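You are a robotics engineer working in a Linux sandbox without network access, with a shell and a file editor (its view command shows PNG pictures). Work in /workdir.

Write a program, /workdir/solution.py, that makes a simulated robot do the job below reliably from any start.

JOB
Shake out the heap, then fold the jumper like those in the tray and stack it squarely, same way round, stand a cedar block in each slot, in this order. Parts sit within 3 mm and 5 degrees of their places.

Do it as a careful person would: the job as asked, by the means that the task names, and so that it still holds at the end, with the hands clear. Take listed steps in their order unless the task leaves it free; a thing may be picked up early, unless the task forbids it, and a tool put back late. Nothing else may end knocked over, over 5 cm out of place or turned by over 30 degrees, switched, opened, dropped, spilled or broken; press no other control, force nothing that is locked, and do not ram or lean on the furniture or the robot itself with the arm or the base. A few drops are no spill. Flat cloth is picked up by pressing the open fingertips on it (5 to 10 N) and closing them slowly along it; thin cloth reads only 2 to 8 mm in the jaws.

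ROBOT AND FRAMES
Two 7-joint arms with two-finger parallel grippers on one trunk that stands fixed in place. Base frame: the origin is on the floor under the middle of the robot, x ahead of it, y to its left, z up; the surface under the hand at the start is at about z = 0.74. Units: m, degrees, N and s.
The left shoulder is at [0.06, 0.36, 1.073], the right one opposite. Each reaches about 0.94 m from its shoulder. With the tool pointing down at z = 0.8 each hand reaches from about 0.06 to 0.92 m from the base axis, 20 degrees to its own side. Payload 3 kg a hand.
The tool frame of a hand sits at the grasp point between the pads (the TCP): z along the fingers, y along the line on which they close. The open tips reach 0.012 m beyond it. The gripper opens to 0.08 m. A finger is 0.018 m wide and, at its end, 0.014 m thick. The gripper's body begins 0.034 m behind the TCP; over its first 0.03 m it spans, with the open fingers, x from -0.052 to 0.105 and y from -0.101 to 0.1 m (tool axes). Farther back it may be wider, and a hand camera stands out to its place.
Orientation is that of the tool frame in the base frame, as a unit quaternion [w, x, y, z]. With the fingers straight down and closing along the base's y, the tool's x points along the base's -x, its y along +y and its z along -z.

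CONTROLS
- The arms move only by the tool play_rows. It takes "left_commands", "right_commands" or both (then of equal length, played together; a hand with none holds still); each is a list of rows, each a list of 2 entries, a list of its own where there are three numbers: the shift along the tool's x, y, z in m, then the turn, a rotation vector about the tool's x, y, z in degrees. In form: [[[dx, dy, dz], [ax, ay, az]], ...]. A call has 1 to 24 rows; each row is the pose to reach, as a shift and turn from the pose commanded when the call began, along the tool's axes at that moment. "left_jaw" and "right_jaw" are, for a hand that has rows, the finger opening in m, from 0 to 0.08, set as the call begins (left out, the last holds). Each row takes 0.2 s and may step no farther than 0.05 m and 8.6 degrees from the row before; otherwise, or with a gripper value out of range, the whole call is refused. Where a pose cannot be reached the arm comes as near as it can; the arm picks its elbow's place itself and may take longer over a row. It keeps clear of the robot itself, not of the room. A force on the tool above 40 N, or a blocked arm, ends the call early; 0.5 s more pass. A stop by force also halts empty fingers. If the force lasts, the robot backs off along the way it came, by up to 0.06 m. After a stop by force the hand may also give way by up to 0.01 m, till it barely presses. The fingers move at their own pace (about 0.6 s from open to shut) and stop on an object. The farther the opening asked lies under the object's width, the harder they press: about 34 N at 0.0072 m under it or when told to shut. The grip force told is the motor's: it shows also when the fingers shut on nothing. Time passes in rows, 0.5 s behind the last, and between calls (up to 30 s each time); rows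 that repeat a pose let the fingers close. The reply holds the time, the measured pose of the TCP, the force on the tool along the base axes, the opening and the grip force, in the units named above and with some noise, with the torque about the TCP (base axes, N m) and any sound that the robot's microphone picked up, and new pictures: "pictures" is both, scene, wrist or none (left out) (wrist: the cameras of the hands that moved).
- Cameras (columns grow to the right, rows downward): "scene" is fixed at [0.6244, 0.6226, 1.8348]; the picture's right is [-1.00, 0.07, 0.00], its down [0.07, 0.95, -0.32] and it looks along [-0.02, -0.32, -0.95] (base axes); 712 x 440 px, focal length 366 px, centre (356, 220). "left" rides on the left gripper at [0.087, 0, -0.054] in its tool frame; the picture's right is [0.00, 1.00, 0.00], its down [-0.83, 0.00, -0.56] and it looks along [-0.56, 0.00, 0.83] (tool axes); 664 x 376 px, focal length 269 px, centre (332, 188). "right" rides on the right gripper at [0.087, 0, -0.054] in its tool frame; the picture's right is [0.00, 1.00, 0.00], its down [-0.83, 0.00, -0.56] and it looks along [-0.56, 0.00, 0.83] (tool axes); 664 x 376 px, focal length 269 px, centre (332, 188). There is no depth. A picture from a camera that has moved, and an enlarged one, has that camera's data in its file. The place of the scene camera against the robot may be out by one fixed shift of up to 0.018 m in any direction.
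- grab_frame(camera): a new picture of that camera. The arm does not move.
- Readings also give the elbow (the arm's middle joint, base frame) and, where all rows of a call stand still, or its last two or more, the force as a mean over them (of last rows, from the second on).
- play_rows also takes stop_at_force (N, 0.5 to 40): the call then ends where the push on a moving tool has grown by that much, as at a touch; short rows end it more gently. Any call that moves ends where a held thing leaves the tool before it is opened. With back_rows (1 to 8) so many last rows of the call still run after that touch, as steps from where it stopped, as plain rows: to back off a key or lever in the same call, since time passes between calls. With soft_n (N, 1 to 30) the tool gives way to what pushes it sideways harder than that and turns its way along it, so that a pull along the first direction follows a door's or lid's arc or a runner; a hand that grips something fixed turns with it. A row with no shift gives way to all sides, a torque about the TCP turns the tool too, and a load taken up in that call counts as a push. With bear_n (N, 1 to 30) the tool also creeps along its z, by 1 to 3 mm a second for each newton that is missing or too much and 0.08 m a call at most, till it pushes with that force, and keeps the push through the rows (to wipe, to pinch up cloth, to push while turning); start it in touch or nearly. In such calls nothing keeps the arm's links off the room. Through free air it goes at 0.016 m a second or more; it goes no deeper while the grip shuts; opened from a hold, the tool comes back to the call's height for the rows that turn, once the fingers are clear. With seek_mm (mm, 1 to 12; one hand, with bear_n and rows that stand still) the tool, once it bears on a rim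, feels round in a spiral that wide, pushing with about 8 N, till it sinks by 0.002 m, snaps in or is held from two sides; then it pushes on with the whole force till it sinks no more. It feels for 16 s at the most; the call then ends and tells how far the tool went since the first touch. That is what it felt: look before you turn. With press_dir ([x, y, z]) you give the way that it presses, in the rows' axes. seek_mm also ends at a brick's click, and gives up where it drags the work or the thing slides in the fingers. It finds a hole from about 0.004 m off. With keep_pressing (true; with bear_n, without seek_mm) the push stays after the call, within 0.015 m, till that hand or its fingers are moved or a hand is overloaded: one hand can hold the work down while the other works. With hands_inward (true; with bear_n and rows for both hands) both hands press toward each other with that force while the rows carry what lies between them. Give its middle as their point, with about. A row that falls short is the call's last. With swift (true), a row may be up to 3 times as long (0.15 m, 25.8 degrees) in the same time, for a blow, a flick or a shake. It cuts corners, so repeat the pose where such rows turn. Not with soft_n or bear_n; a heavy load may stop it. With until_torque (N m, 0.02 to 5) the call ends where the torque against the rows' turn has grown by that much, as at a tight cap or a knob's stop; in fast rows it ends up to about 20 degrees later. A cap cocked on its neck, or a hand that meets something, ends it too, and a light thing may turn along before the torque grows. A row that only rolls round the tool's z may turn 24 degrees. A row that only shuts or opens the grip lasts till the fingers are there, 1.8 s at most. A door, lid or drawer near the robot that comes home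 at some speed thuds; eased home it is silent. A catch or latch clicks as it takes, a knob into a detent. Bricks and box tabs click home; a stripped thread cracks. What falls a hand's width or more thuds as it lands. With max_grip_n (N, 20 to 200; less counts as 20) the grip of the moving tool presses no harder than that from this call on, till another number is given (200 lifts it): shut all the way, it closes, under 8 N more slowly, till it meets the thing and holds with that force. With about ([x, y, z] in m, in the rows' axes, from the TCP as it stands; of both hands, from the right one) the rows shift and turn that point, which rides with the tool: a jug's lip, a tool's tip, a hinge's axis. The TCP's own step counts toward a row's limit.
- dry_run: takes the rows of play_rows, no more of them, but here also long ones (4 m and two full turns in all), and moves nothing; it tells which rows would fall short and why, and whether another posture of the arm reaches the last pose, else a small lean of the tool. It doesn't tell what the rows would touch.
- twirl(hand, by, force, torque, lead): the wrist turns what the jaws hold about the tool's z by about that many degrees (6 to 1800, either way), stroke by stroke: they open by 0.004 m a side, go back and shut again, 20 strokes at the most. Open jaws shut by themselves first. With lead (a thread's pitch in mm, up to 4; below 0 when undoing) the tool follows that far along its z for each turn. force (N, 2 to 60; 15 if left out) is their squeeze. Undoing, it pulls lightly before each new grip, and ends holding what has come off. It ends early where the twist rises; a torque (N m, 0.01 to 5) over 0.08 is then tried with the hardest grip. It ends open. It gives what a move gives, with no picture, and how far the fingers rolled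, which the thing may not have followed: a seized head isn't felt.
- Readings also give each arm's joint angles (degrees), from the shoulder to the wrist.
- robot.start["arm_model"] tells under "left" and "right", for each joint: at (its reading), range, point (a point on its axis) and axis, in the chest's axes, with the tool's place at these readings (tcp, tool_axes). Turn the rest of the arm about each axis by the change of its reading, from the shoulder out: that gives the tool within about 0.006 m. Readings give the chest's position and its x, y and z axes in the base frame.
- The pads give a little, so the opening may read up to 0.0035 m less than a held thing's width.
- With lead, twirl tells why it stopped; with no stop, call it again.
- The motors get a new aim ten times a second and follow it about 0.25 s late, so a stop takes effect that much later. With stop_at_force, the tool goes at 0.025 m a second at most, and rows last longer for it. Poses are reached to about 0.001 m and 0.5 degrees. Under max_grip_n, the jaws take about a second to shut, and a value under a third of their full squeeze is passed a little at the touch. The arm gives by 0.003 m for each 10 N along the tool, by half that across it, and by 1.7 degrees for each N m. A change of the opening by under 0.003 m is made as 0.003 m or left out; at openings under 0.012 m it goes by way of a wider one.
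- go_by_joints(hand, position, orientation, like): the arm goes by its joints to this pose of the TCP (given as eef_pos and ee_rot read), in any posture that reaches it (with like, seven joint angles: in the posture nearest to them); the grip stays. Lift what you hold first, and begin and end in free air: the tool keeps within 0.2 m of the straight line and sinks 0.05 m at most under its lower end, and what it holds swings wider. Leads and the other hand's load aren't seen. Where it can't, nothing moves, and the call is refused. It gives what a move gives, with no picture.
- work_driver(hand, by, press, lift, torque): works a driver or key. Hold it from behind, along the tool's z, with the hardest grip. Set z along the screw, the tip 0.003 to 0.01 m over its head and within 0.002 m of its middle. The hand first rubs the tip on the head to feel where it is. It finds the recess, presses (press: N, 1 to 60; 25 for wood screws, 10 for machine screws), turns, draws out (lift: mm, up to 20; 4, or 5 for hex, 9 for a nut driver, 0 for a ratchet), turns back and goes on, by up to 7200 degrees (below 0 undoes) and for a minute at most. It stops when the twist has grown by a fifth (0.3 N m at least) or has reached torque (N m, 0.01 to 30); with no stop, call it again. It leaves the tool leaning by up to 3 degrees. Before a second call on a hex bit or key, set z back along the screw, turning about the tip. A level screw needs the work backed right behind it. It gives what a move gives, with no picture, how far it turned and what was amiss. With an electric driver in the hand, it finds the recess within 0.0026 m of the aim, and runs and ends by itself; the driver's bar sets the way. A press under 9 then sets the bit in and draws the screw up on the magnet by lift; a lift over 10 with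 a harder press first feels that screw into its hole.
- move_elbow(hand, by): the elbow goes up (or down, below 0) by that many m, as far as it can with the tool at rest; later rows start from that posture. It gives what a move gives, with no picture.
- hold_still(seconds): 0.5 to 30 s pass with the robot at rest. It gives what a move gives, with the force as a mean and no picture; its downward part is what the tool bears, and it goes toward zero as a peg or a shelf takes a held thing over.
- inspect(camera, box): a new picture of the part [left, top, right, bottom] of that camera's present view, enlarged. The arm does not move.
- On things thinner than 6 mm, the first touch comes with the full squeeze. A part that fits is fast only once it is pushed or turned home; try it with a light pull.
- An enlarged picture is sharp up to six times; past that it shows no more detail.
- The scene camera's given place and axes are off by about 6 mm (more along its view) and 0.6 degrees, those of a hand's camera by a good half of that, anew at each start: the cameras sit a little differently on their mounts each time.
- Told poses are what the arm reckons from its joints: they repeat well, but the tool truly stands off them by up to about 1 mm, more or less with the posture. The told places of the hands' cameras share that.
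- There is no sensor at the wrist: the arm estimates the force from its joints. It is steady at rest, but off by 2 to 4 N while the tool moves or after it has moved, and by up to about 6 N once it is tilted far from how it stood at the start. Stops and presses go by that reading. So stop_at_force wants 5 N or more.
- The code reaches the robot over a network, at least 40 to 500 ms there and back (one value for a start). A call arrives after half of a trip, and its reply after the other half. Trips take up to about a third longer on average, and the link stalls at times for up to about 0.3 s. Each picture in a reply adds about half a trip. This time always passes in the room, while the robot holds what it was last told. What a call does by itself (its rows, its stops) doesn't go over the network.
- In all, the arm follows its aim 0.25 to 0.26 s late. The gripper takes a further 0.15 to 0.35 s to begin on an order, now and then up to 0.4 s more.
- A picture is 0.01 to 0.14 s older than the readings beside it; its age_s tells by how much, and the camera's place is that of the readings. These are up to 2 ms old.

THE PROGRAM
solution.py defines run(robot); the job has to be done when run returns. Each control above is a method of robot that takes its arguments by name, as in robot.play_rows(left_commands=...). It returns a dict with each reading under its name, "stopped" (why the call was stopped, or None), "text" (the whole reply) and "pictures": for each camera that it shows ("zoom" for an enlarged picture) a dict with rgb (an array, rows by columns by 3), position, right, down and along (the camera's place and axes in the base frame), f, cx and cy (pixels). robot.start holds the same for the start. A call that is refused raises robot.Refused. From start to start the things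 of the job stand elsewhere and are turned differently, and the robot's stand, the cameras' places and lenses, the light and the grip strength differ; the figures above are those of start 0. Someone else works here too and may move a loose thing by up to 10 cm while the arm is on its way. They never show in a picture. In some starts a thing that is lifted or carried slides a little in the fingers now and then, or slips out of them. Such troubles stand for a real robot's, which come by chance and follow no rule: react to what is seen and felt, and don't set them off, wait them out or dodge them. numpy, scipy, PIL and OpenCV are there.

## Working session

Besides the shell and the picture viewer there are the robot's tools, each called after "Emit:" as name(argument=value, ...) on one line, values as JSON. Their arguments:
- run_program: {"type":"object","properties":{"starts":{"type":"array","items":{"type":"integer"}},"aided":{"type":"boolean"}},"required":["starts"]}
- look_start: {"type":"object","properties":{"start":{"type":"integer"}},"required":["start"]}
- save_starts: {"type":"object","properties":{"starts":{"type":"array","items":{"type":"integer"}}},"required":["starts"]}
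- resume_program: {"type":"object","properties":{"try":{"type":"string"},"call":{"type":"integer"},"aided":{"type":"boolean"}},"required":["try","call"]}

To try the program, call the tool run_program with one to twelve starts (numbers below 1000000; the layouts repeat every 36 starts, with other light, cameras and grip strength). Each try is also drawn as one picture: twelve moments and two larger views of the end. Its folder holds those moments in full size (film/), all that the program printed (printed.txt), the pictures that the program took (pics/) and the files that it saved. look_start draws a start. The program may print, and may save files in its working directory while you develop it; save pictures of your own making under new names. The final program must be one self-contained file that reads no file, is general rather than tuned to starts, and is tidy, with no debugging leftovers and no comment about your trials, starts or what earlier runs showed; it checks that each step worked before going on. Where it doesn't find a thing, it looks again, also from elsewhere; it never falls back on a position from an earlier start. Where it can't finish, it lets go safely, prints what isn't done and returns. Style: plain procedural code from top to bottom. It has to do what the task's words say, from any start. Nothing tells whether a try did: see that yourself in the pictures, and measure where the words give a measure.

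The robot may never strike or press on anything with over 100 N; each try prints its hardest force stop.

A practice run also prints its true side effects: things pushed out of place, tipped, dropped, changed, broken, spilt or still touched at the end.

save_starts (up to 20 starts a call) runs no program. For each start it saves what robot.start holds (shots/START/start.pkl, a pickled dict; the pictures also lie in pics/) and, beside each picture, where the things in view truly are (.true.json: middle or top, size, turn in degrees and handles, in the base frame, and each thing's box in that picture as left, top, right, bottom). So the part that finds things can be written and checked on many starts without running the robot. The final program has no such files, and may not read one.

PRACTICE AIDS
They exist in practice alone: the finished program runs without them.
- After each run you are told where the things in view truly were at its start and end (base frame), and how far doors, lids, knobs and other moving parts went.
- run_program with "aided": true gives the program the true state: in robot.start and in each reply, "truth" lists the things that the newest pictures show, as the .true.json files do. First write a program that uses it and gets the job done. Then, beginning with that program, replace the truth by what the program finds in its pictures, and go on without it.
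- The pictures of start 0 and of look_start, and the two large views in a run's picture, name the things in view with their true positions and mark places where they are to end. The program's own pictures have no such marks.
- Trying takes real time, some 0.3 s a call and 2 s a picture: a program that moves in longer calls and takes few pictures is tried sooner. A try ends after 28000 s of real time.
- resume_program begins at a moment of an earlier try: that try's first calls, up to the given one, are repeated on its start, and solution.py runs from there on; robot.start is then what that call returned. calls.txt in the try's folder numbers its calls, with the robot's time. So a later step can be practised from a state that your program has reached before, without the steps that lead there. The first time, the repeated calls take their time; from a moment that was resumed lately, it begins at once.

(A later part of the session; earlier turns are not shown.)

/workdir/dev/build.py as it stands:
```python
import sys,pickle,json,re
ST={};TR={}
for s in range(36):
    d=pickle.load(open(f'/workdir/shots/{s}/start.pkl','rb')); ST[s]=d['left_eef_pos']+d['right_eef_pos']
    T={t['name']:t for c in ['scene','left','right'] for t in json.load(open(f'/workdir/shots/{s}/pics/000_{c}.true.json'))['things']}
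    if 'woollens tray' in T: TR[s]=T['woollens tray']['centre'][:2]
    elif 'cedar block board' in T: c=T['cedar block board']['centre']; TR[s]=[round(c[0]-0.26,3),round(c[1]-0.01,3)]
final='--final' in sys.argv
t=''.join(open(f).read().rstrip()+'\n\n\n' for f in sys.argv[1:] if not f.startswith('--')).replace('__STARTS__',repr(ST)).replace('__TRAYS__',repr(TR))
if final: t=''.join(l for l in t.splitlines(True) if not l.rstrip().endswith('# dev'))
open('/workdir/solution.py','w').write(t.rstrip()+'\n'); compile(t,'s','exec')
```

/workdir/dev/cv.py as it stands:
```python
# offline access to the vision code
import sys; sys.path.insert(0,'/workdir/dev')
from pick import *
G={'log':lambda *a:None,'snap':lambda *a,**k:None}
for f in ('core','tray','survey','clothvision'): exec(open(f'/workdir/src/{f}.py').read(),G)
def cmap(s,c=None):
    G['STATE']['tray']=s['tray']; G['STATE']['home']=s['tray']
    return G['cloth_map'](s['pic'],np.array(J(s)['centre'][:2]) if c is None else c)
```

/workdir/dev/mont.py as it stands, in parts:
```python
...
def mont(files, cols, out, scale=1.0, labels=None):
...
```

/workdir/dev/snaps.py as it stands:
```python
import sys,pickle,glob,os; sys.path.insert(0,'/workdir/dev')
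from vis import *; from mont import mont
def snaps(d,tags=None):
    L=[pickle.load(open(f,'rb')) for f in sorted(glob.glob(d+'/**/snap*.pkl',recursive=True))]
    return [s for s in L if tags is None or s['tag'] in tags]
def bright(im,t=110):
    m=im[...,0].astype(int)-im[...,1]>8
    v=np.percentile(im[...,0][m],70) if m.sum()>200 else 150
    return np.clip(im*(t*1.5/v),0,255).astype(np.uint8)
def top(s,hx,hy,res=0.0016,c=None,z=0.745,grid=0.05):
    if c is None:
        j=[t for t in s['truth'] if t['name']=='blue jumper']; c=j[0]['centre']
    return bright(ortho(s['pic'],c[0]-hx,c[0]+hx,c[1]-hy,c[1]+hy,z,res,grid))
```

View /workdir/runs/020_start237/film.png

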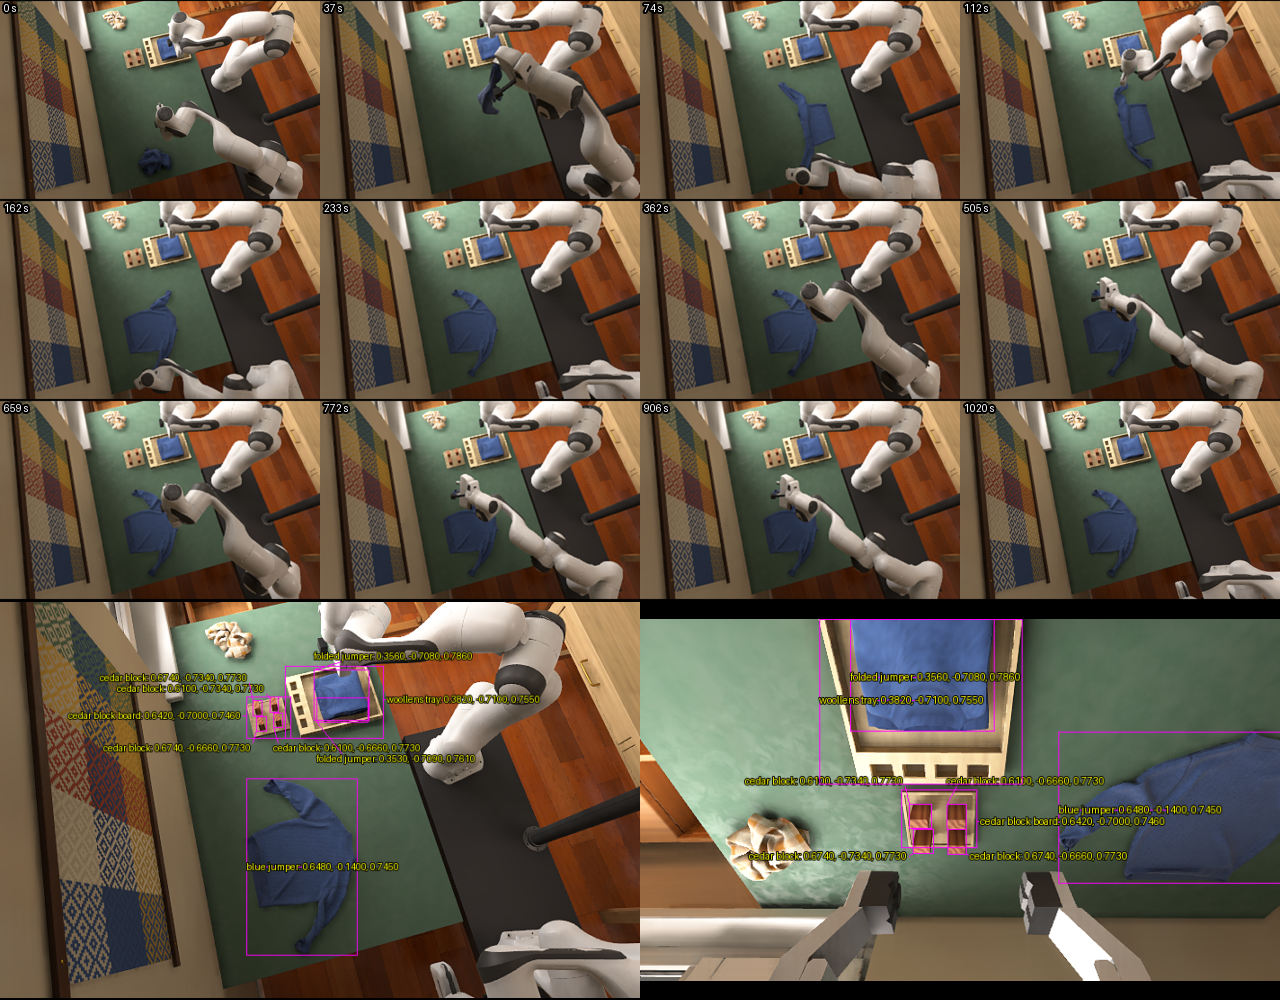

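```bash
cd /workdir && cat runs/020_start238/pics/149_right.json; echo; cat > dev/pics.py <<'EOF'
# pictures of a final-build run
import sys; sys.path.insert(0,'/workdir/dev')
from cv import *
import json,re
def load(p):
    j=json.load(open(p[:-4]+'.json')); rgb=cv2.imread(p)[...,::-1]
    d={k:np.array(j[k],float) for k in ('position','right','down','along')}; d.update(rgb=rgb,f=j['f'],cx=j['cx'],cy=j['cy'],name=p.split('/')[-1][:-4]); return d
def pics(d,cam=''):
    return [p for p in sorted(glob.glob(d+f'/pics/*{cam}.png'),key=lambda p:int(p.split('/')[-1].split('_')[0])) if 'scene' not in p]
def pos(p): return np.array(json.load(open(p[:-4]+'.json'))['position'])
def view(pic,place,hx,hy,res,z,lines=(),vs=(-0.092,0.092)):
    P=G['placed'](np.array(place,float),G['grid']((0,0),(hx,hy),z,res))[::-1,::-1]
    im=np.stack([G['sample'](pic,pic['rgb'][...,k],P) for k in range(3)],-1)
    im=np.clip(im*170/np.percentile(im[...,2],85),0,255).astype(np.uint8).copy()
    for v in vs: x=int((hy-v)/res); im[::6,x]=(255,255,0)
    for u in lines: y=int((hx-u)/res); im[y,::6]=(255,255,0)
    return im
EOF
cat dev/pick.py; for p in runs/020_start237/pics/*.json; do python3 -c "
import json,sys;j=json.load(open('$p'));print('$p'[-14:],j['position'])"; done | head -24
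```

```text
{"position": [0.4577, -0.4586, 1.0964], "right": [0.0012, 1.0, -0.0009], "down": [0.9843, -0.001, 0.1764], "along": [0.1764, -0.001, -0.9843], "f": 269.3, "cx": 332.0, "cy": 188.0, "age_s": 0.024}
# pick.py run "start@time,..." hx hy res cols : top views of the snaps nearest to those times
import sys; sys.path.insert(0,'/workdir/dev')
from snaps import *
def get(run,st,t):
    L=snaps(f'/workdir/runs/{run}_start{st}'); return min(L,key=lambda s:abs(s['t']-t))
def J(s): return ([t for t in s['truth'] if t['name']=='blue jumper']+[None])[0]
if __name__=='__main__':
    run=sys.argv[1]; hx,hy,res=map(float,sys.argv[3:6]); ims=[];lab=[]
    for it in sys.argv[2].split(','):
        st,t=it.split('@'); s=get(run,st,float(t)); c=J(s)['centre']
        ims.append(top(s,hx,hy,res,c=c,z=0.745 if c[2]<0.78 else 0.81,grid=0)); lab.append(it)
    mont(ims,int(sys.argv[6]),'/workdir/view/a.png',1,lab)
/000_left.json [0.4843, -0.1127, 1.0609]
000_right.json [0.2884, -0.5562, 1.096]
000_scene.json [0.6602, 0.0827, 2.2092]
001_right.json [0.4487, -0.3595, 1.2879]
002_right.json [0.3747, -0.6931, 1.1883]
003_right.json [0.5132, -0.7087, 0.9589]
005_right.json [0.5144, -0.7085, 0.9584]
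/009_left.json [0.5579, 0.0303, 1.2406]
/011_left.json [0.6432, 0.0298, 1.0094]
024_right.json [0.4986, -0.1685, 1.0878]
/043_left.json [0.4173, -0.1626, 1.2385]
/044_left.json [0.4533, -0.1337, 1.2411]
/055_left.json [0.4539, -0.1364, 1.2396]
/069_left.json [0.4181, -0.161, 1.2393]
/087_left.json [0.4536, -0.1336, 1.239]
/097_left.json [0.4537, -0.1307, 1.2422]
/110_left.json [0.4503, -0.1332, 1.2393]
/112_left.json [0.5127, -0.1372, 0.9599]
/120_left.json [0.4146, -0.1592, 1.2432]
/121_left.json [0.4415, -0.1504, 1.2405]
/136_left.json [0.4136, -0.1603, 1.2397]
/137_left.json [0.4417, -0.151, 1.2405]
/151_left.json [0.4165, -0.1608, 1.2382]
/153_left.json [0.4408, -0.1503, 1.2407]Exception ignored on flushing sys.stdout:
BrokenPipeError: [Errno 32] Broken pipe
Exception ignored on flushing sys.stdout:
BrokenPipeError: [Errno 32] Broken pipe
Exception ignored on flushing sys.stdout:
BrokenPipeError: [Errno 32] Broken pipe
Exception ignored on flushing sys.stdout:
BrokenPipeError: [Errno 32] Broken pipe
Exception ignored on flushing sys.stdout:
BrokenPipeError: [Errno 32] Broken pipe
Exception ignored on flushing sys.stdout:
BrokenPipeError: [Errno 32] Broken pipe
Exception ignored on flushing sys.stdout:
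BrokenPipeError: [Errno 32] Broken pipe
Exception ignored on flushing sys.stdout:
BrokenPipeError: [Errno 32] Broken pipe
Exception ignored on flushing sys.stdout:
BrokenPipeError: [Errno 32] Broken pipe
Exception ignored on flushing sys.stdout:
BrokenPipeError: [Errno 32] Broken pipe
Exception ignored on flushing sys.stdout:
BrokenPipeError: [Errno 32] Broken pipe
Exception ignored on flushing sys.stdout:
BrokenPipeError: [Errno 32] Broken pipe
Exception ignored on flushing sys.stdout:
BrokenPipeError: [Errno 32] Broken pipe
Exception ignored on flushing sys.stdout:
BrokenPipeError: [Errno 32] Broken pipe
Exception ignored on flushing sys.stdout:
BrokenPipeError: [Errno 32] Broken pipe
Exception ignored on flushing sys.stdout:
BrokenPipeError: [Errno 32] Broken pipe
Exception ignored on flushing sys.stdout:
BrokenPipeError: [Errno 32] Broken pipe
Exception ignored on flushing sys.stdout:
BrokenPipeError: [Errno 32] Broken pipe
Exception ignored on flushing sys.stdout:
BrokenPipeError: [Errno 32] Broken pipe
Exception ignored on flushing sys.stdout:
BrokenPipeError: [Errno 32] Broken pipe
Exception ignored on flushing sys.stdout:
BrokenPipeError: [Errno 32] Broken pipe
Exception ignored on flushing sys.stdout:
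BrokenPipeError: [Errno 32] Broken pipe
Exception ignored on flushing sys.stdout:
BrokenPipeError: [Errno 32] Broken pipe
Exception ignored on flushing sys.stdout:
BrokenPipeError: [Errno 32] Broken pipe
Exception ignored on flushing sys.stdout:
BrokenPipeError: [Errno 32] Broken pipe
Exception ignored on flushing sys.stdout:
BrokenPipeError: [Errno 32] Broken pipe
Exception ignored on flushing sys.stdout:
BrokenPipeError: [Errno 32] Broken pipe
Exception ignored on flushing sys.stdout:
BrokenPipeError: [Errno 32] Broken pipe
Exception ignored on flushing sys.stdout:
BrokenPipeError: [Errno 32] Broken pipe
Exception ignored on flushing sys.stdout:
BrokenPipeError: [Errno 32] Broken pipe
Exception ignored on flushing sys.stdout:
BrokenPipeError: [Errno 32] Broken pipe
Exception ignored on flushing sys.stdout:
BrokenPipeError: [Errno 32] Broken pipe
Exception ignored on flushing sys.stdout:
BrokenPipeError: [Errno 32] Broken pipe
Exception ignored on flushing sys.stdout:
BrokenPipeError: [Errno 32] Broken pipe
Exception ignored on flushing sys.stdout:
BrokenPipeError: [Errno 32] Broken pipe
Exception ignored on flushing sys.stdout:
BrokenPipeError: [Errno 32] Broken pipe
Exception ignored on flushing sys.stdout:
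BrokenPipeError: [Errno 32] Broken pipe
Exception ignored on flushing sys.stdout:
BrokenPipeError: [Errno 32] Broken pipe
Exception ignored on flushing sys.stdout:
BrokenPipeError: [Errno 32] Broken pipe
Exception ignored on flushing sys.stdout:
BrokenPipeError: [Errno 32] Broken pipe
Exception ignored on flushing sys.stdout:
BrokenPipeError: [Errno 32] Broken pipe
Exception ignored on flushing sys.stdout:
BrokenPipeError: [Errno 32] Broken pipe
Exception ignored on flushing sys.stdout:
BrokenPipeError: [Errno 32] Broken pipe
Exception ignored on flushing sys.stdout:
BrokenPipeError: [Errno 32] Broken pipe
Exception ignored on flushing sys.stdout:
BrokenPipeError: [Errno 32] Broken pipe
Exception ignored on flushing sys.stdout:
BrokenPipeError: [Errno 32] Broken pipe
Exception ignored on flushing sys.stdout:
BrokenPipeError: [Errno 32] Broken pipe
Exception ignored on flushing sys.stdout:
BrokenPipeError: [Errno 32] Broken pipe
Exception ignored on flushing sys.stdout:
BrokenPipeError: [Errno 32] Broken pipe
Exception ignored on flushing sys.stdout:
BrokenPipeError: [Errno 32] Broken pipe
Exception ignored on flushing sys.stdout:
BrokenPipeError: [Errno 32] Broken pipe
Exception ignored on flushing sys.stdout:
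BrokenPipeError: [Errno 32] Broken pipe
Exception ignored on flushing sys.stdout:
BrokenPipeError: [Errno 32] Broken pipe
Exception ignored on flushing sys.stdout:
BrokenPipeError: [Errno 32] Broken pipe
Exception ignored on flushing sys.stdout:
BrokenPipeError: [Errno 32] Broken pipe
Exception ignored on flushing sys.stdout:
BrokenPipeError: [Errno 32] Broken pipe
Exception ignored on flushing sys.stdout:
BrokenPipeError: [Errno 32] Broken pipe
Exception ignored on flushing sys.stdout:
BrokenPipeError: [Errno 32] Broken pipe
Exception ignored on flushing sys.stdout:
BrokenPipeError: [Errno 32] Broken pipe
Exception ignored on flushing sys.stdout:
BrokenPipeError: [Errno 32] Broken pipe
Exception ignored on flushing sys.stdout:
BrokenPipeError: [Errno 32] Broken pipe
Exception ignored on flushing sys.stdout:
BrokenPipeError: [Errno 32] Broken pipe
```

```bash
cd /workdir && cat > tmp/t45.py <<'EOF'
# stacks of a final-build run: every look from 0.3 m over the pile
from importlib import import_module
import sys; sys.path.insert(0,'/workdir/dev')
from pics import *
TR=eval(__import__('os').popen("cd /workdir; python3 - <<'X'\nimport re\nexec(open('dev/build.py').read().split('final=')[0]); print(TR)\nX").read())
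ims=[];lab=[]
run=sys.argv[1]; only=sys.argv[3].split(',') if len(sys.argv)>3 else None
for d in sorted(glob.glob(f'/workdir/runs/{run}_start*')):
    st=int(d.split('start')[-1]); x0,y0=TR.get(st%36,(.482,-.36))
    if only and str(st) not in only: continue
    if y0<-0.485: y0=-0.45
    for p in pics(d,'right'):
        q=pos(p)
        if abs(q[2]-1.04)<0.008 and abs(q[1]-y0)<0.03 and q[0]<x0+0.03:
            pic=load(p); c=np.array([x0-0.026,q[1]])
            ims.append(view(pic,np.r_[c,0],0.125,0.125,0.00065,0.818,(-0.092,0.092))[...,::-1].copy()); lab.append('%d %s'%(st,pic['name'][:3]))
mont([i[...,::-1].copy() for i in ims],int(sys.argv[2]),'/workdir/view/a.png',1,lab)
EOF
sed -i 's/mont(\[i\[...,::-1\].copy() for i in ims\]/mont(ims/' tmp/t45.py; python3 tmp/t45.py 020 5; python3 - <<'EOF'
import sys; sys.path.insert(0,'/workdir/dev')
from pics import *
d='/workdir/runs/020_start237/pics/'
ims=[cv2.resize(cv2.imread(d+n+'.png'),None,fx=1.5,fy=1.5) for n in ('110_left','112_left')]
cv2.imwrite('/workdir/view/b.png',np.hstack(ims))
EOF
```

```text
(no output)
```

View /workdir/view/a.png

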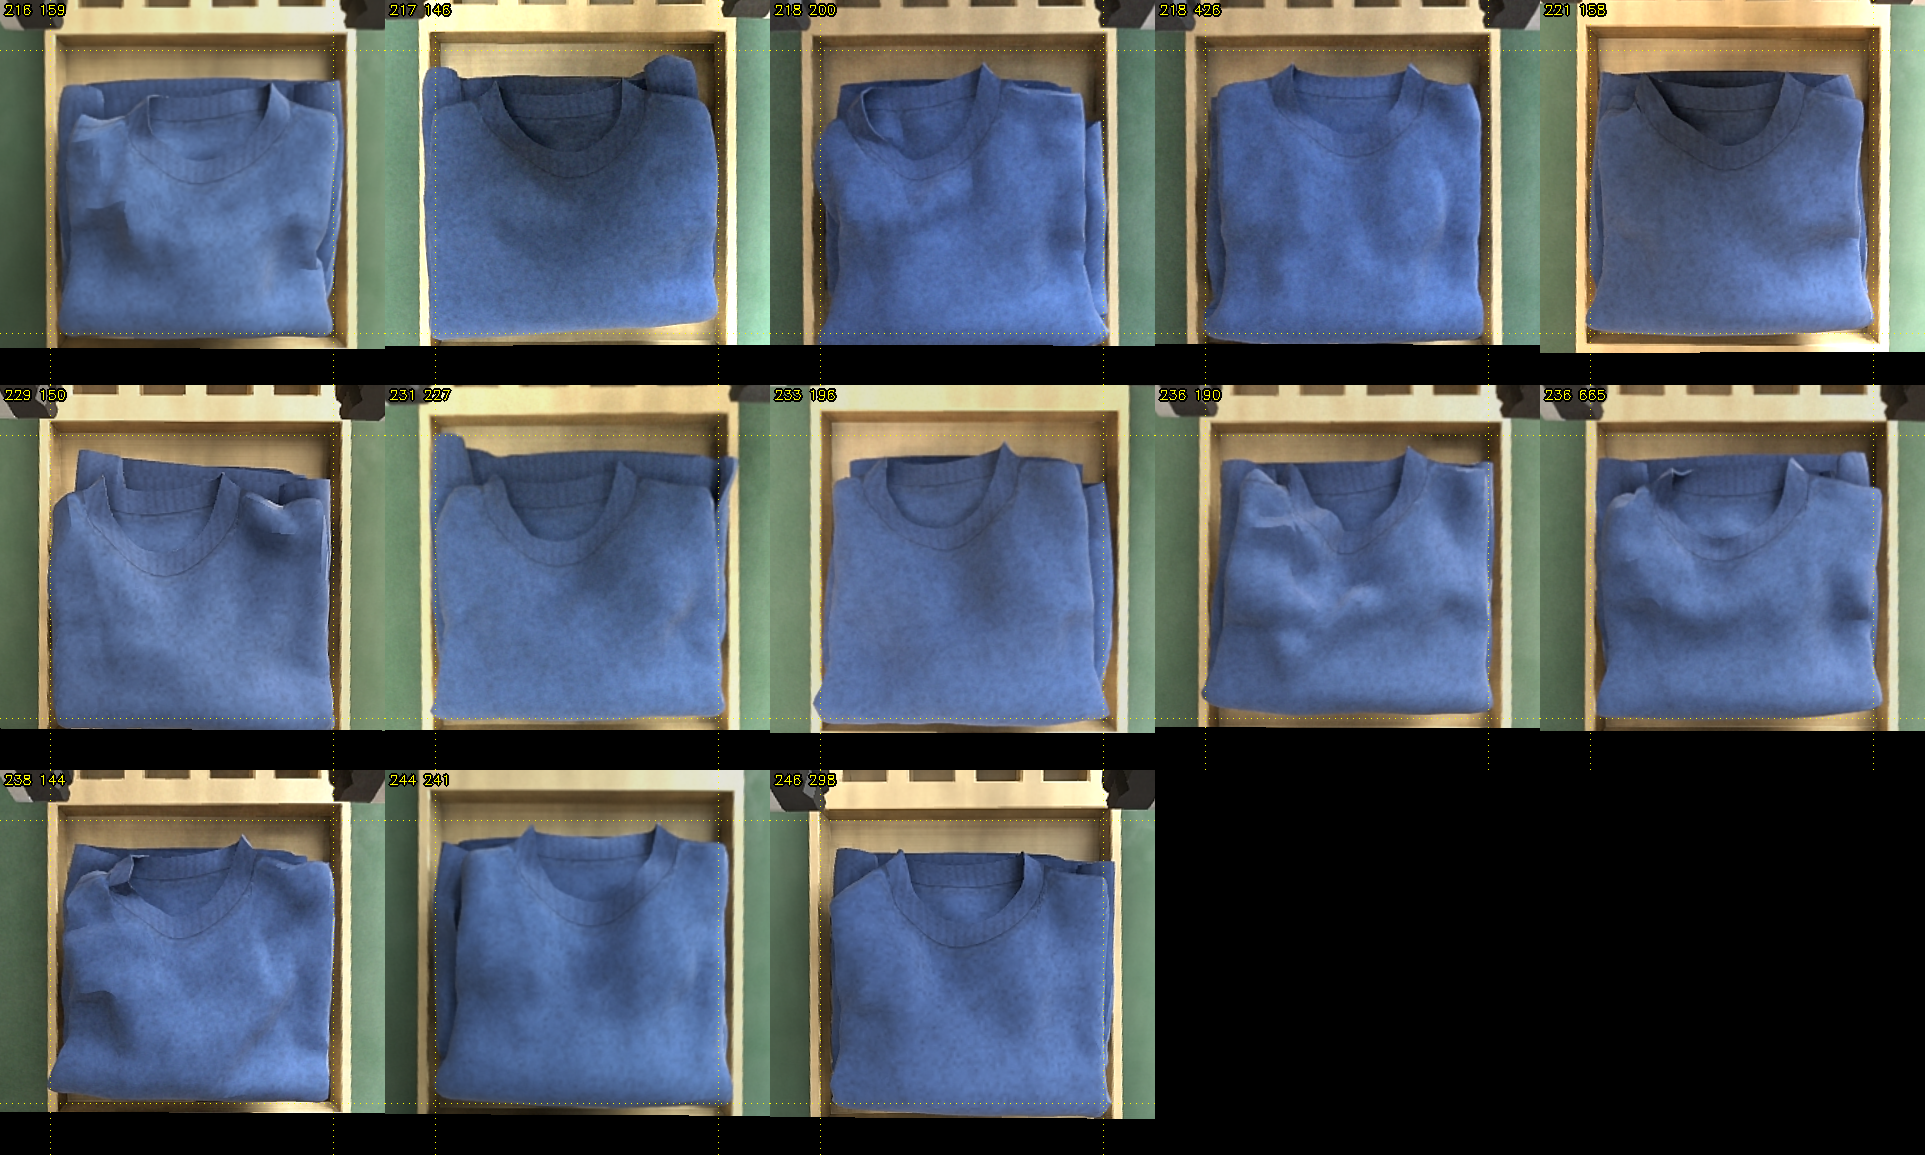

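View /workdir/view/b.png

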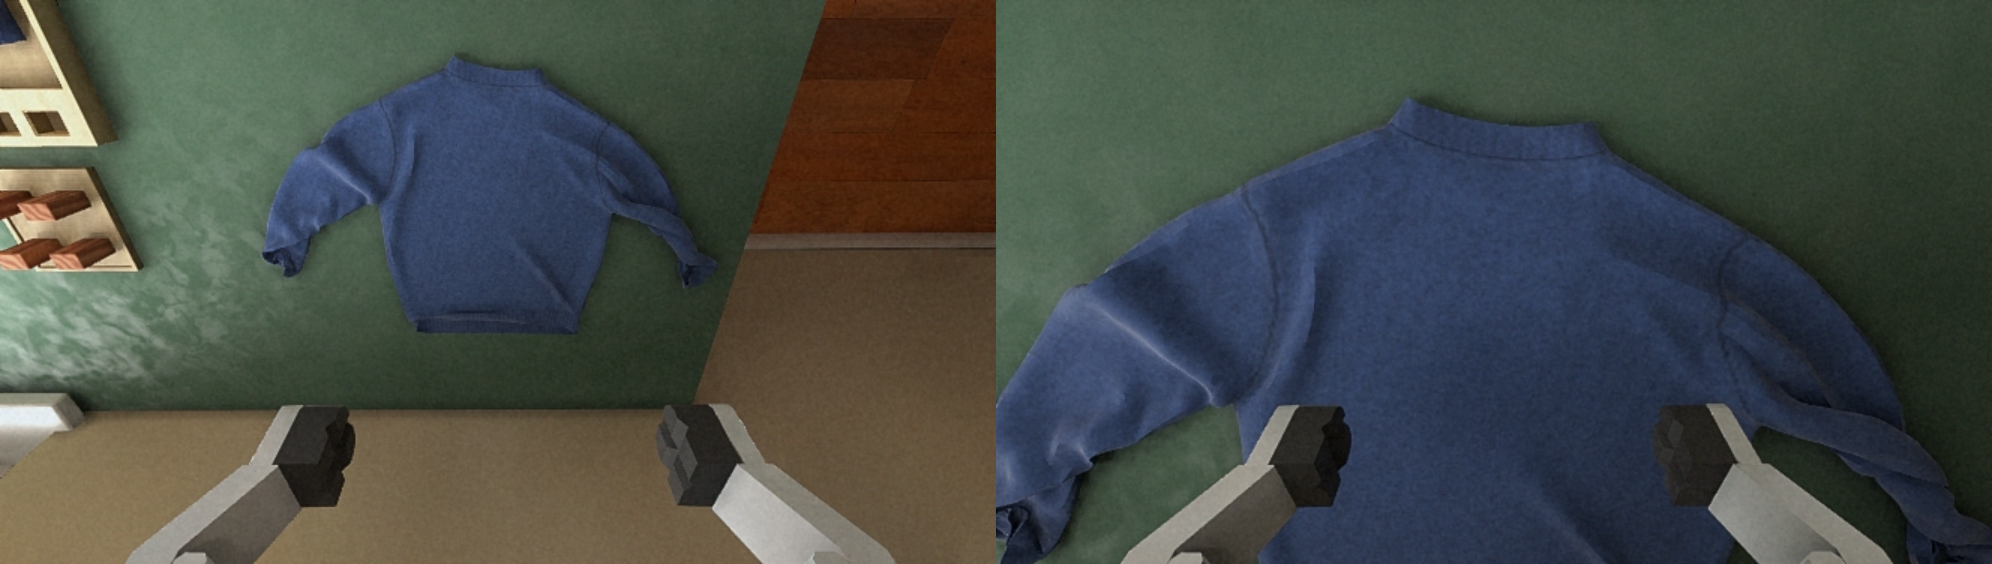

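```bash
cd /workdir && grep -h " seam " runs/01[0-9]_start*/log.txt | awk '{print $3}' | tr -d '[,' | sort -n | tr '\n' ' '; echo; grep " seam " runs/01[0-9]_start*/log.txt | awk '{v=$4; gsub(/[\[,]/,"",v); if (v>0.004) print}' | cut -c1-120; cat > tmp/t46.py <<'EOF'
import sys; sys.path.insert(0,'/workdir/dev')
from pics import *
TR=eval(__import__('os').popen("cd /workdir; python3 - <<'X'\nimport re\nexec(open('dev/build.py').read().split('final=')[0]); print(TR)\nX").read())
ims=[];lab=[]
for d in sorted(glob.glob('/workdir/runs/020_start*')):
    st=int(d.split('start')[-1]); x0,y0=TR.get(st%36,(.482,-.36)); G['STATE']['tray']=G['STATE']['home']=np.r_[x0,y0,0]
    P=pics(d,'left')
    for i,p in enumerate(P):
        q=pos(p)
        if abs(q[2]-0.96)<0.006:
            pic=load(p); far=load(P[i-1])
            a=pic['along']; yaw=0
            # the spot that was looked at
            pitch=np.degrees(np.arctan2(a[0],-a[2]))+34
            spot=q[:2]+[0.22*np.tan(np.radians(pitch+24)),0]
            c=G['cloth_map'](far,spot+[0.13,0]); place,sh,fl=G['fit_body'](c,np.r_[spot-[0.04,0],0.0])
            r=G['front_seam'](pic,place,0.744,(0.02,0.02))
            print(st,pic['name'],place.round(3),(spot-[0.04,0]).round(3),round(r[0],4),r[1].round(3))
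            ims.append(view(pic,np.r_[G['placed'](place,(0.03,0)),place[2]+180],0.06,0.09,0.0005,0.744,(),())); lab.append('%d %.4f'%(st,r[0]))
mont(ims,5,'/workdir/view/a.png',1,lab)
EOF
python3 tmp/t46.py
```

```text
-0.0057 -0.0053 -0.0049 -0.0046 -0.0044 -0.0042 -0.0042 -0.0041 -0.0040 -0.0039 -0.0038 -0.0036 -0.0033 -0.0032 -0.0032 -0.0031 -0.0030 -0.0028 -0.0027 -0.0027 -0.0027 -0.0027 -0.0027 -0.0025 -0.0024 -0.0022 -0.0022 -0.0021 -0.0021 -0.0021 -0.0018 -0.0015 -0.0013 -0.0012 -0.0012 -0.0012 -0.0010 -0.0010 -0.0009 -0.0009 -0.0006 -0.0005 -0.0005 -0.0003 -0.0002 -0.0002 -0.0002 -0.0001 -0.0001 -0.0001 0.0002 0.0002 0.0004 0.0006 0.0006 0.0006 0.0007 0.0007 0.0008 0.0009 0.0010 0.0010 0.0014 0.0016 0.0016 0.0017 0.0019 0.0020 0.0020 0.0021 0.0021 0.0023 0.0023 0.0025 0.0025 0.0028 0.0029 0.0031 0.0038 0.0040 0.0041 0.0043 0.0047 0.0052 0.0065 0.0686 0.0763 0.0921 
runs/015_start17/log.txt: 116.3 seam [0.0041, [-0.01, 0.002]]
runs/015_start34/log.txt: 528.9 seam [0.0686, [-0.001, 0.019]]
runs/016_start31/log.txt: 427.3 seam [0.0921, [-0.005, 0.003]]
runs/017_start39/log.txt: 527.6 seam [0.0763, [-0.011, -0.005]]
runs/017_start54/log.txt: 747.1 seam [0.0065, [0.011, 0.005]]
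runs/018_start72/log.txt: 125.7 seam [0.0043, [0.001, 0.007]]
runs/018_start93/log.txt: 291.4 seam [0.0052, [0.019, 0.002]]
runs/019_start121/log.txt: 266.9 seam [0.0040, [0.007, 0.017]]
runs/019_start144/log.txt: 120.4 seam [0.0047, [0.005, 0.009]]Traceback (most recent call last):
  File "/workdir/tmp/t46.py", line 16, in <module>
    c=G['cloth_map'](far,spot+[0.13,0]); place,sh,fl=G['fit_body'](c,np.r_[spot-[0.04,0],0.0])
  File "<string>", line 18, in cloth_map
Trouble: the jumper is not to be seen
```

View /workdir/view/a.png

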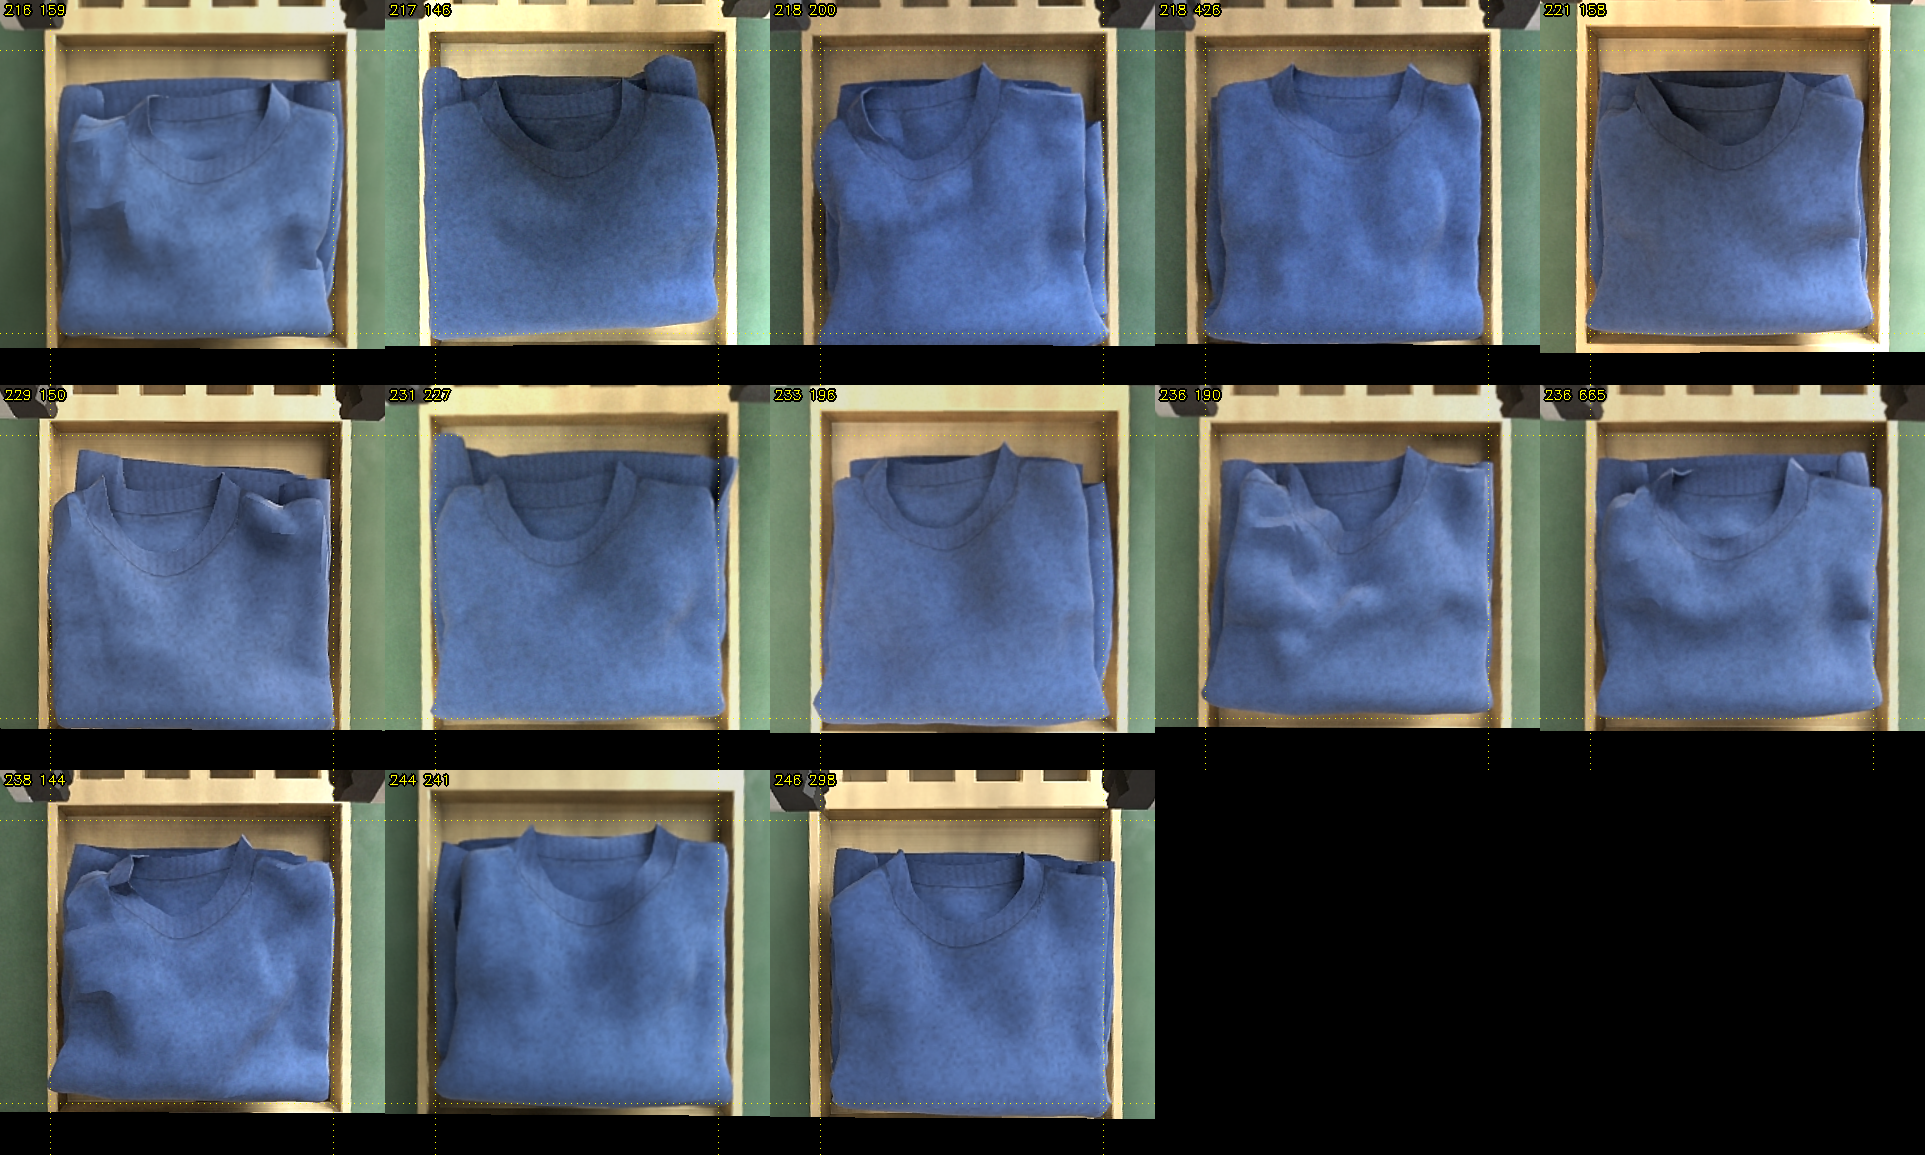

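```bash
cd /workdir && sed -i 's/-a\[2\]))+34/-a[2]))-34/' tmp/t46.py && python3 tmp/t46.py
```

```text
216 063_left [0.474 0.309 3.278] [0.474 0.313] 0.0027 [ 0.011 -0.015]
217 061_left [0.459 0.085 5.632] [0.461 0.087] -0.0038 [-0.006  0.007]
218 106_left [0.458 0.131 3.217] [0.456 0.13 ] 0.0003 [-0.006 -0.002]
218 338_left [0.44  0.098 6.411] [0.442 0.106] 0.0024 [0.004 0.012]
221 062_left [0.458 0.109 9.611] [0.46  0.125] 0.0009 [-0.005  0.014]
229 064_left [0.541 0.097 8.37 ] [0.541 0.106] -0.0006 [0.003 0.017]
231 138_left [0.429 0.163 2.323] [0.429 0.164] -0.0037 [-0.001  0.007]
233 102_left [ 0.456  0.17  -3.2  ] [0.458 0.17 ] -0.0026 [0.007 0.014]
236 107_left [0.43  0.128 0.473] [0.43  0.131] 0.0001 [-0.018 -0.009]
236 327_left [0.383 0.084 5.698] [0.384 0.091] -0.0006 [0.007 0.016]
236 582_left [0.46  0.08  7.315] [0.462 0.085] 0.0009 [-0.002 -0.013]
237 112_left [ 0.471 -0.139  0.237] [ 0.473 -0.137] 0.0083 [0.004 0.013]
238 059_left [0.457 0.117 8.075] [0.458 0.126] -0.0022 [0.005 0.019]
244 148_left [ 0.415 -0.106  2.963] [ 0.417 -0.104] -0.0016 [ 0.01  -0.017]
246 201_left [ 0.438 -0.078  1.021] [ 0.442 -0.077] 0.001 [ 0.009 -0.004]
```

View /workdir/view/a.png

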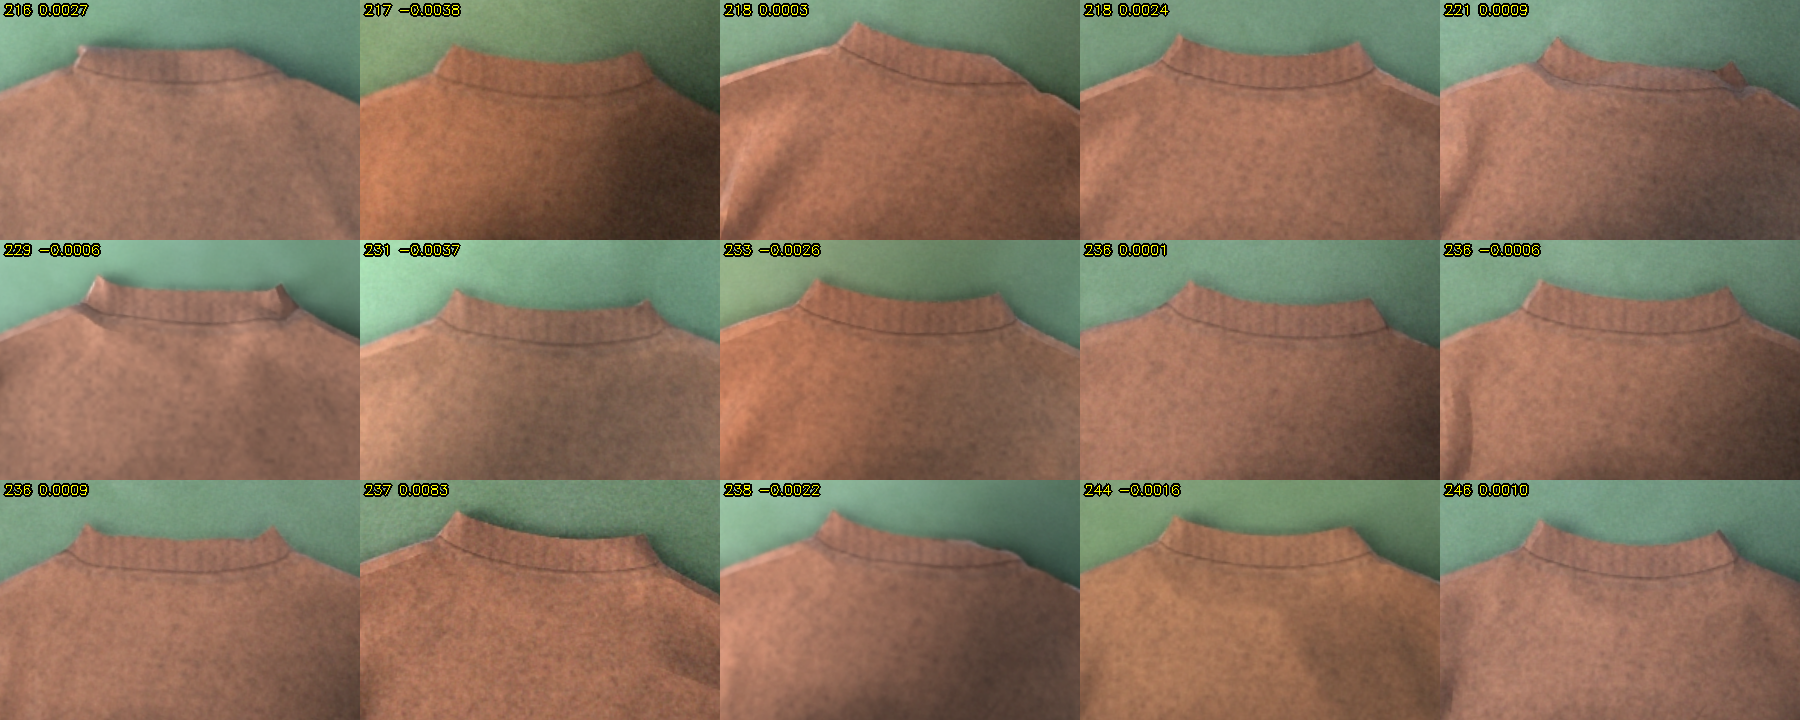

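```bash
cd /workdir && cat > tmp/t47.py <<'EOF'
# contact sheet of the hand pictures of a final-build try
import sys; sys.path.insert(0,'/workdir/dev')
from pics import *
d=f'/workdir/runs/{sys.argv[1]}'; a,b=int(sys.argv[2]),int(sys.argv[3]); sc=float(sys.argv[5]) if len(sys.argv)>5 else 0.42
ims=[];lab=[]
for p in pics(d):
    n=p.split('/')[-1][:-4]
    if a<=int(n.split('_')[0])<=b:
        im=cv2.imread(p)[:290]; ims.append(cv2.resize(im,None,fx=sc,fy=sc,interpolation=cv2.INTER_AREA)); lab.append(n[:5])
mont(ims,int(sys.argv[4]),'/workdir/view/a.png',1,lab)
EOF
python3 tmp/t47.py 020_start236 8 590 7
```

```text
(no output)
```

View /workdir/view/a.png

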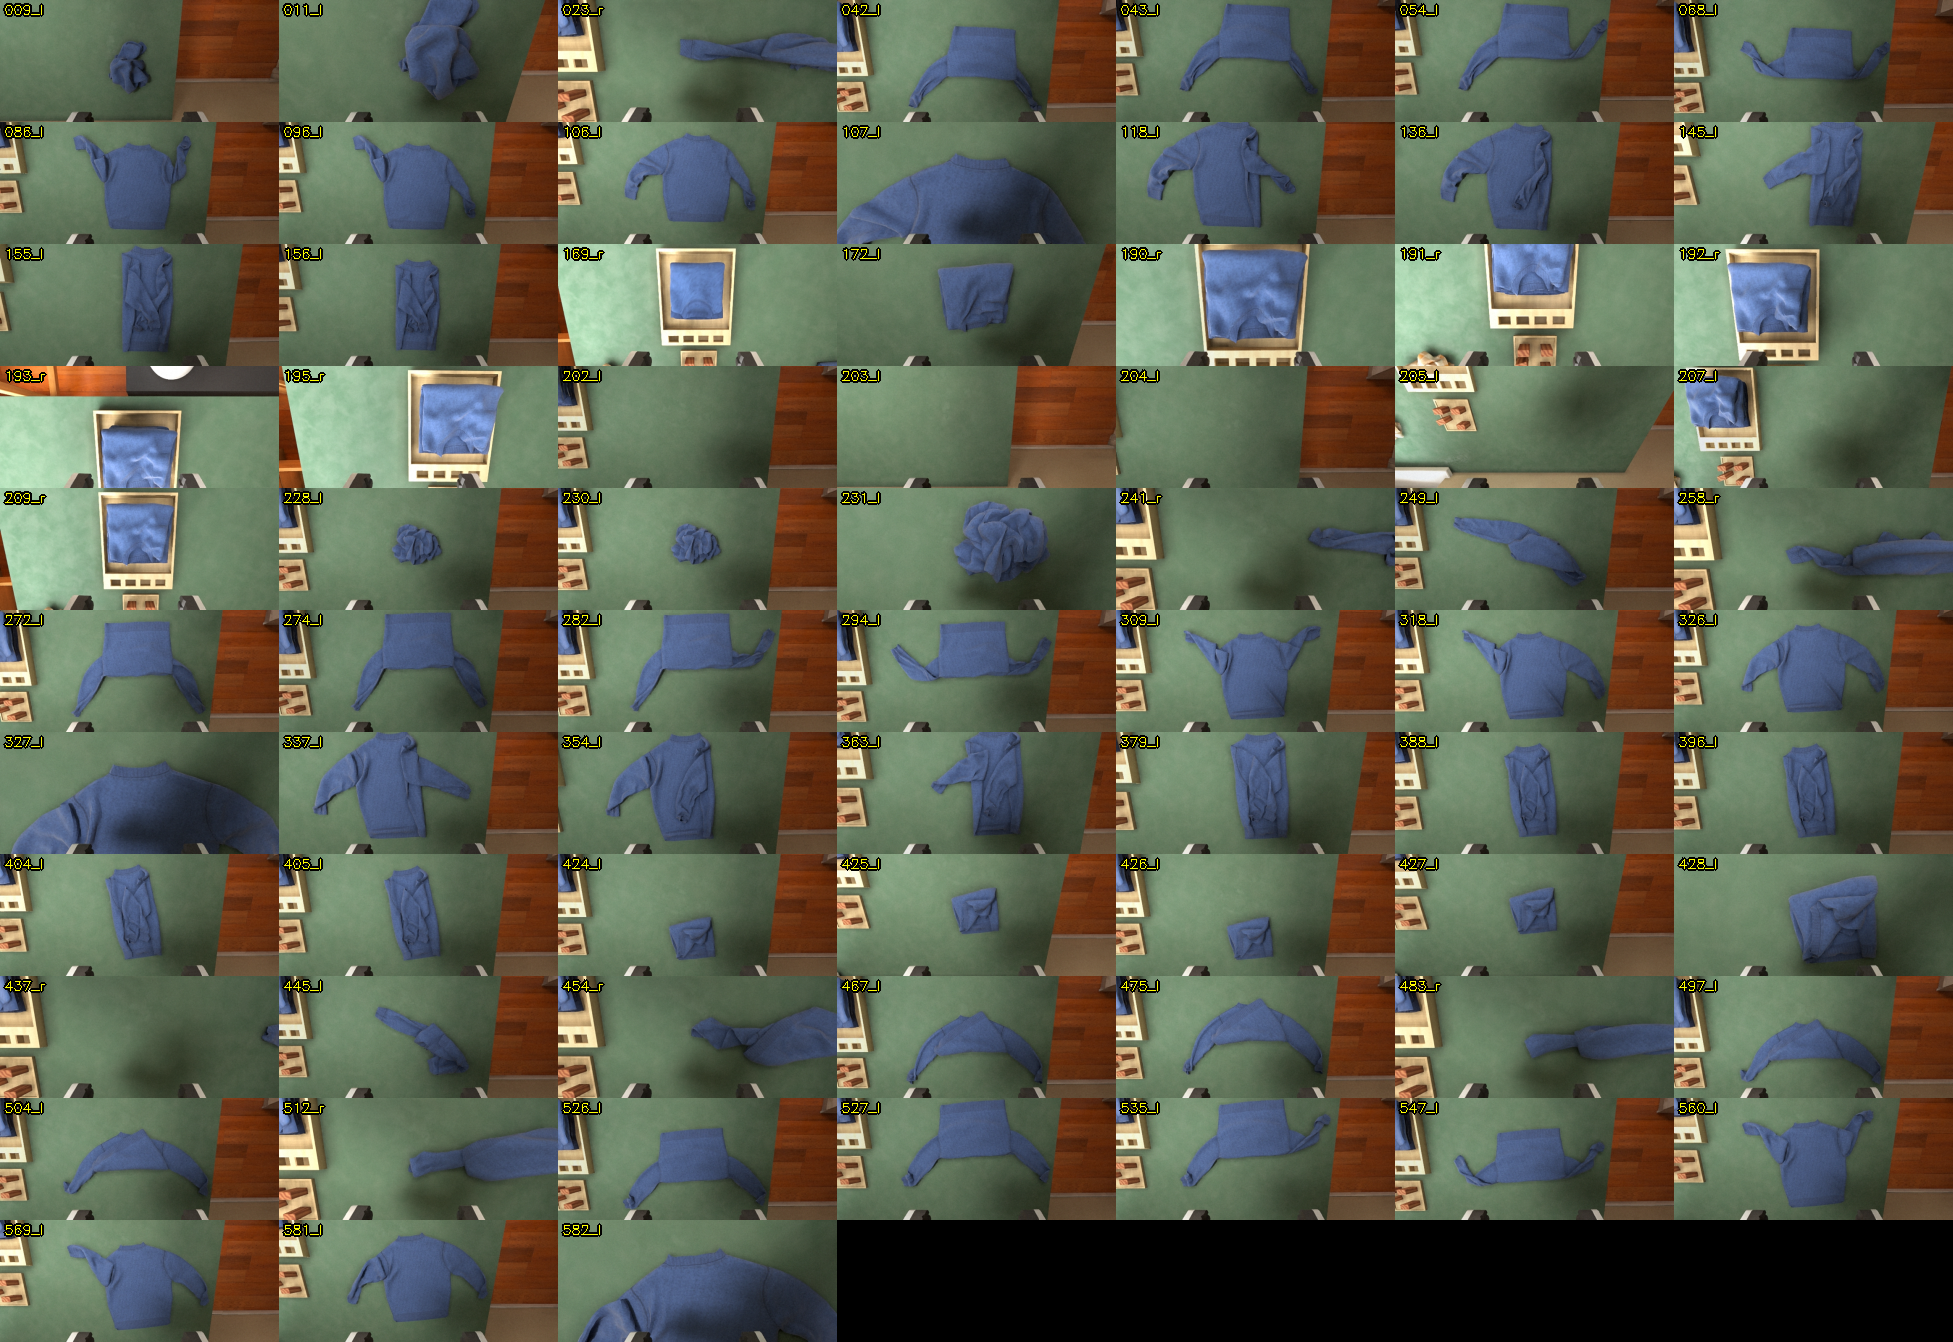

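```bash
cd /workdir && python3 - <<'EOF'
import sys; sys.path.insert(0,'/workdir/dev')
from pics import *
ims=[];lab=[]
for st,a,b in ((246,8,150),(244,8,100),(231,8,85),(218,95,200)):
    for p in pics(f'/workdir/runs/020_start{st}'):
        n=p.split('/')[-1][:-4]
        if a<=int(n.split('_')[0])<=b:
            im=cv2.imread(p)[:290]; ims.append(cv2.resize(im,None,fx=0.48,fy=0.48,interpolation=cv2.INTER_AREA)); lab.append('%d %s'%(st,n[:5]))
mont(ims,6,'/workdir/view/a.png',1,lab)
EOF
```

```text
(no output)
```

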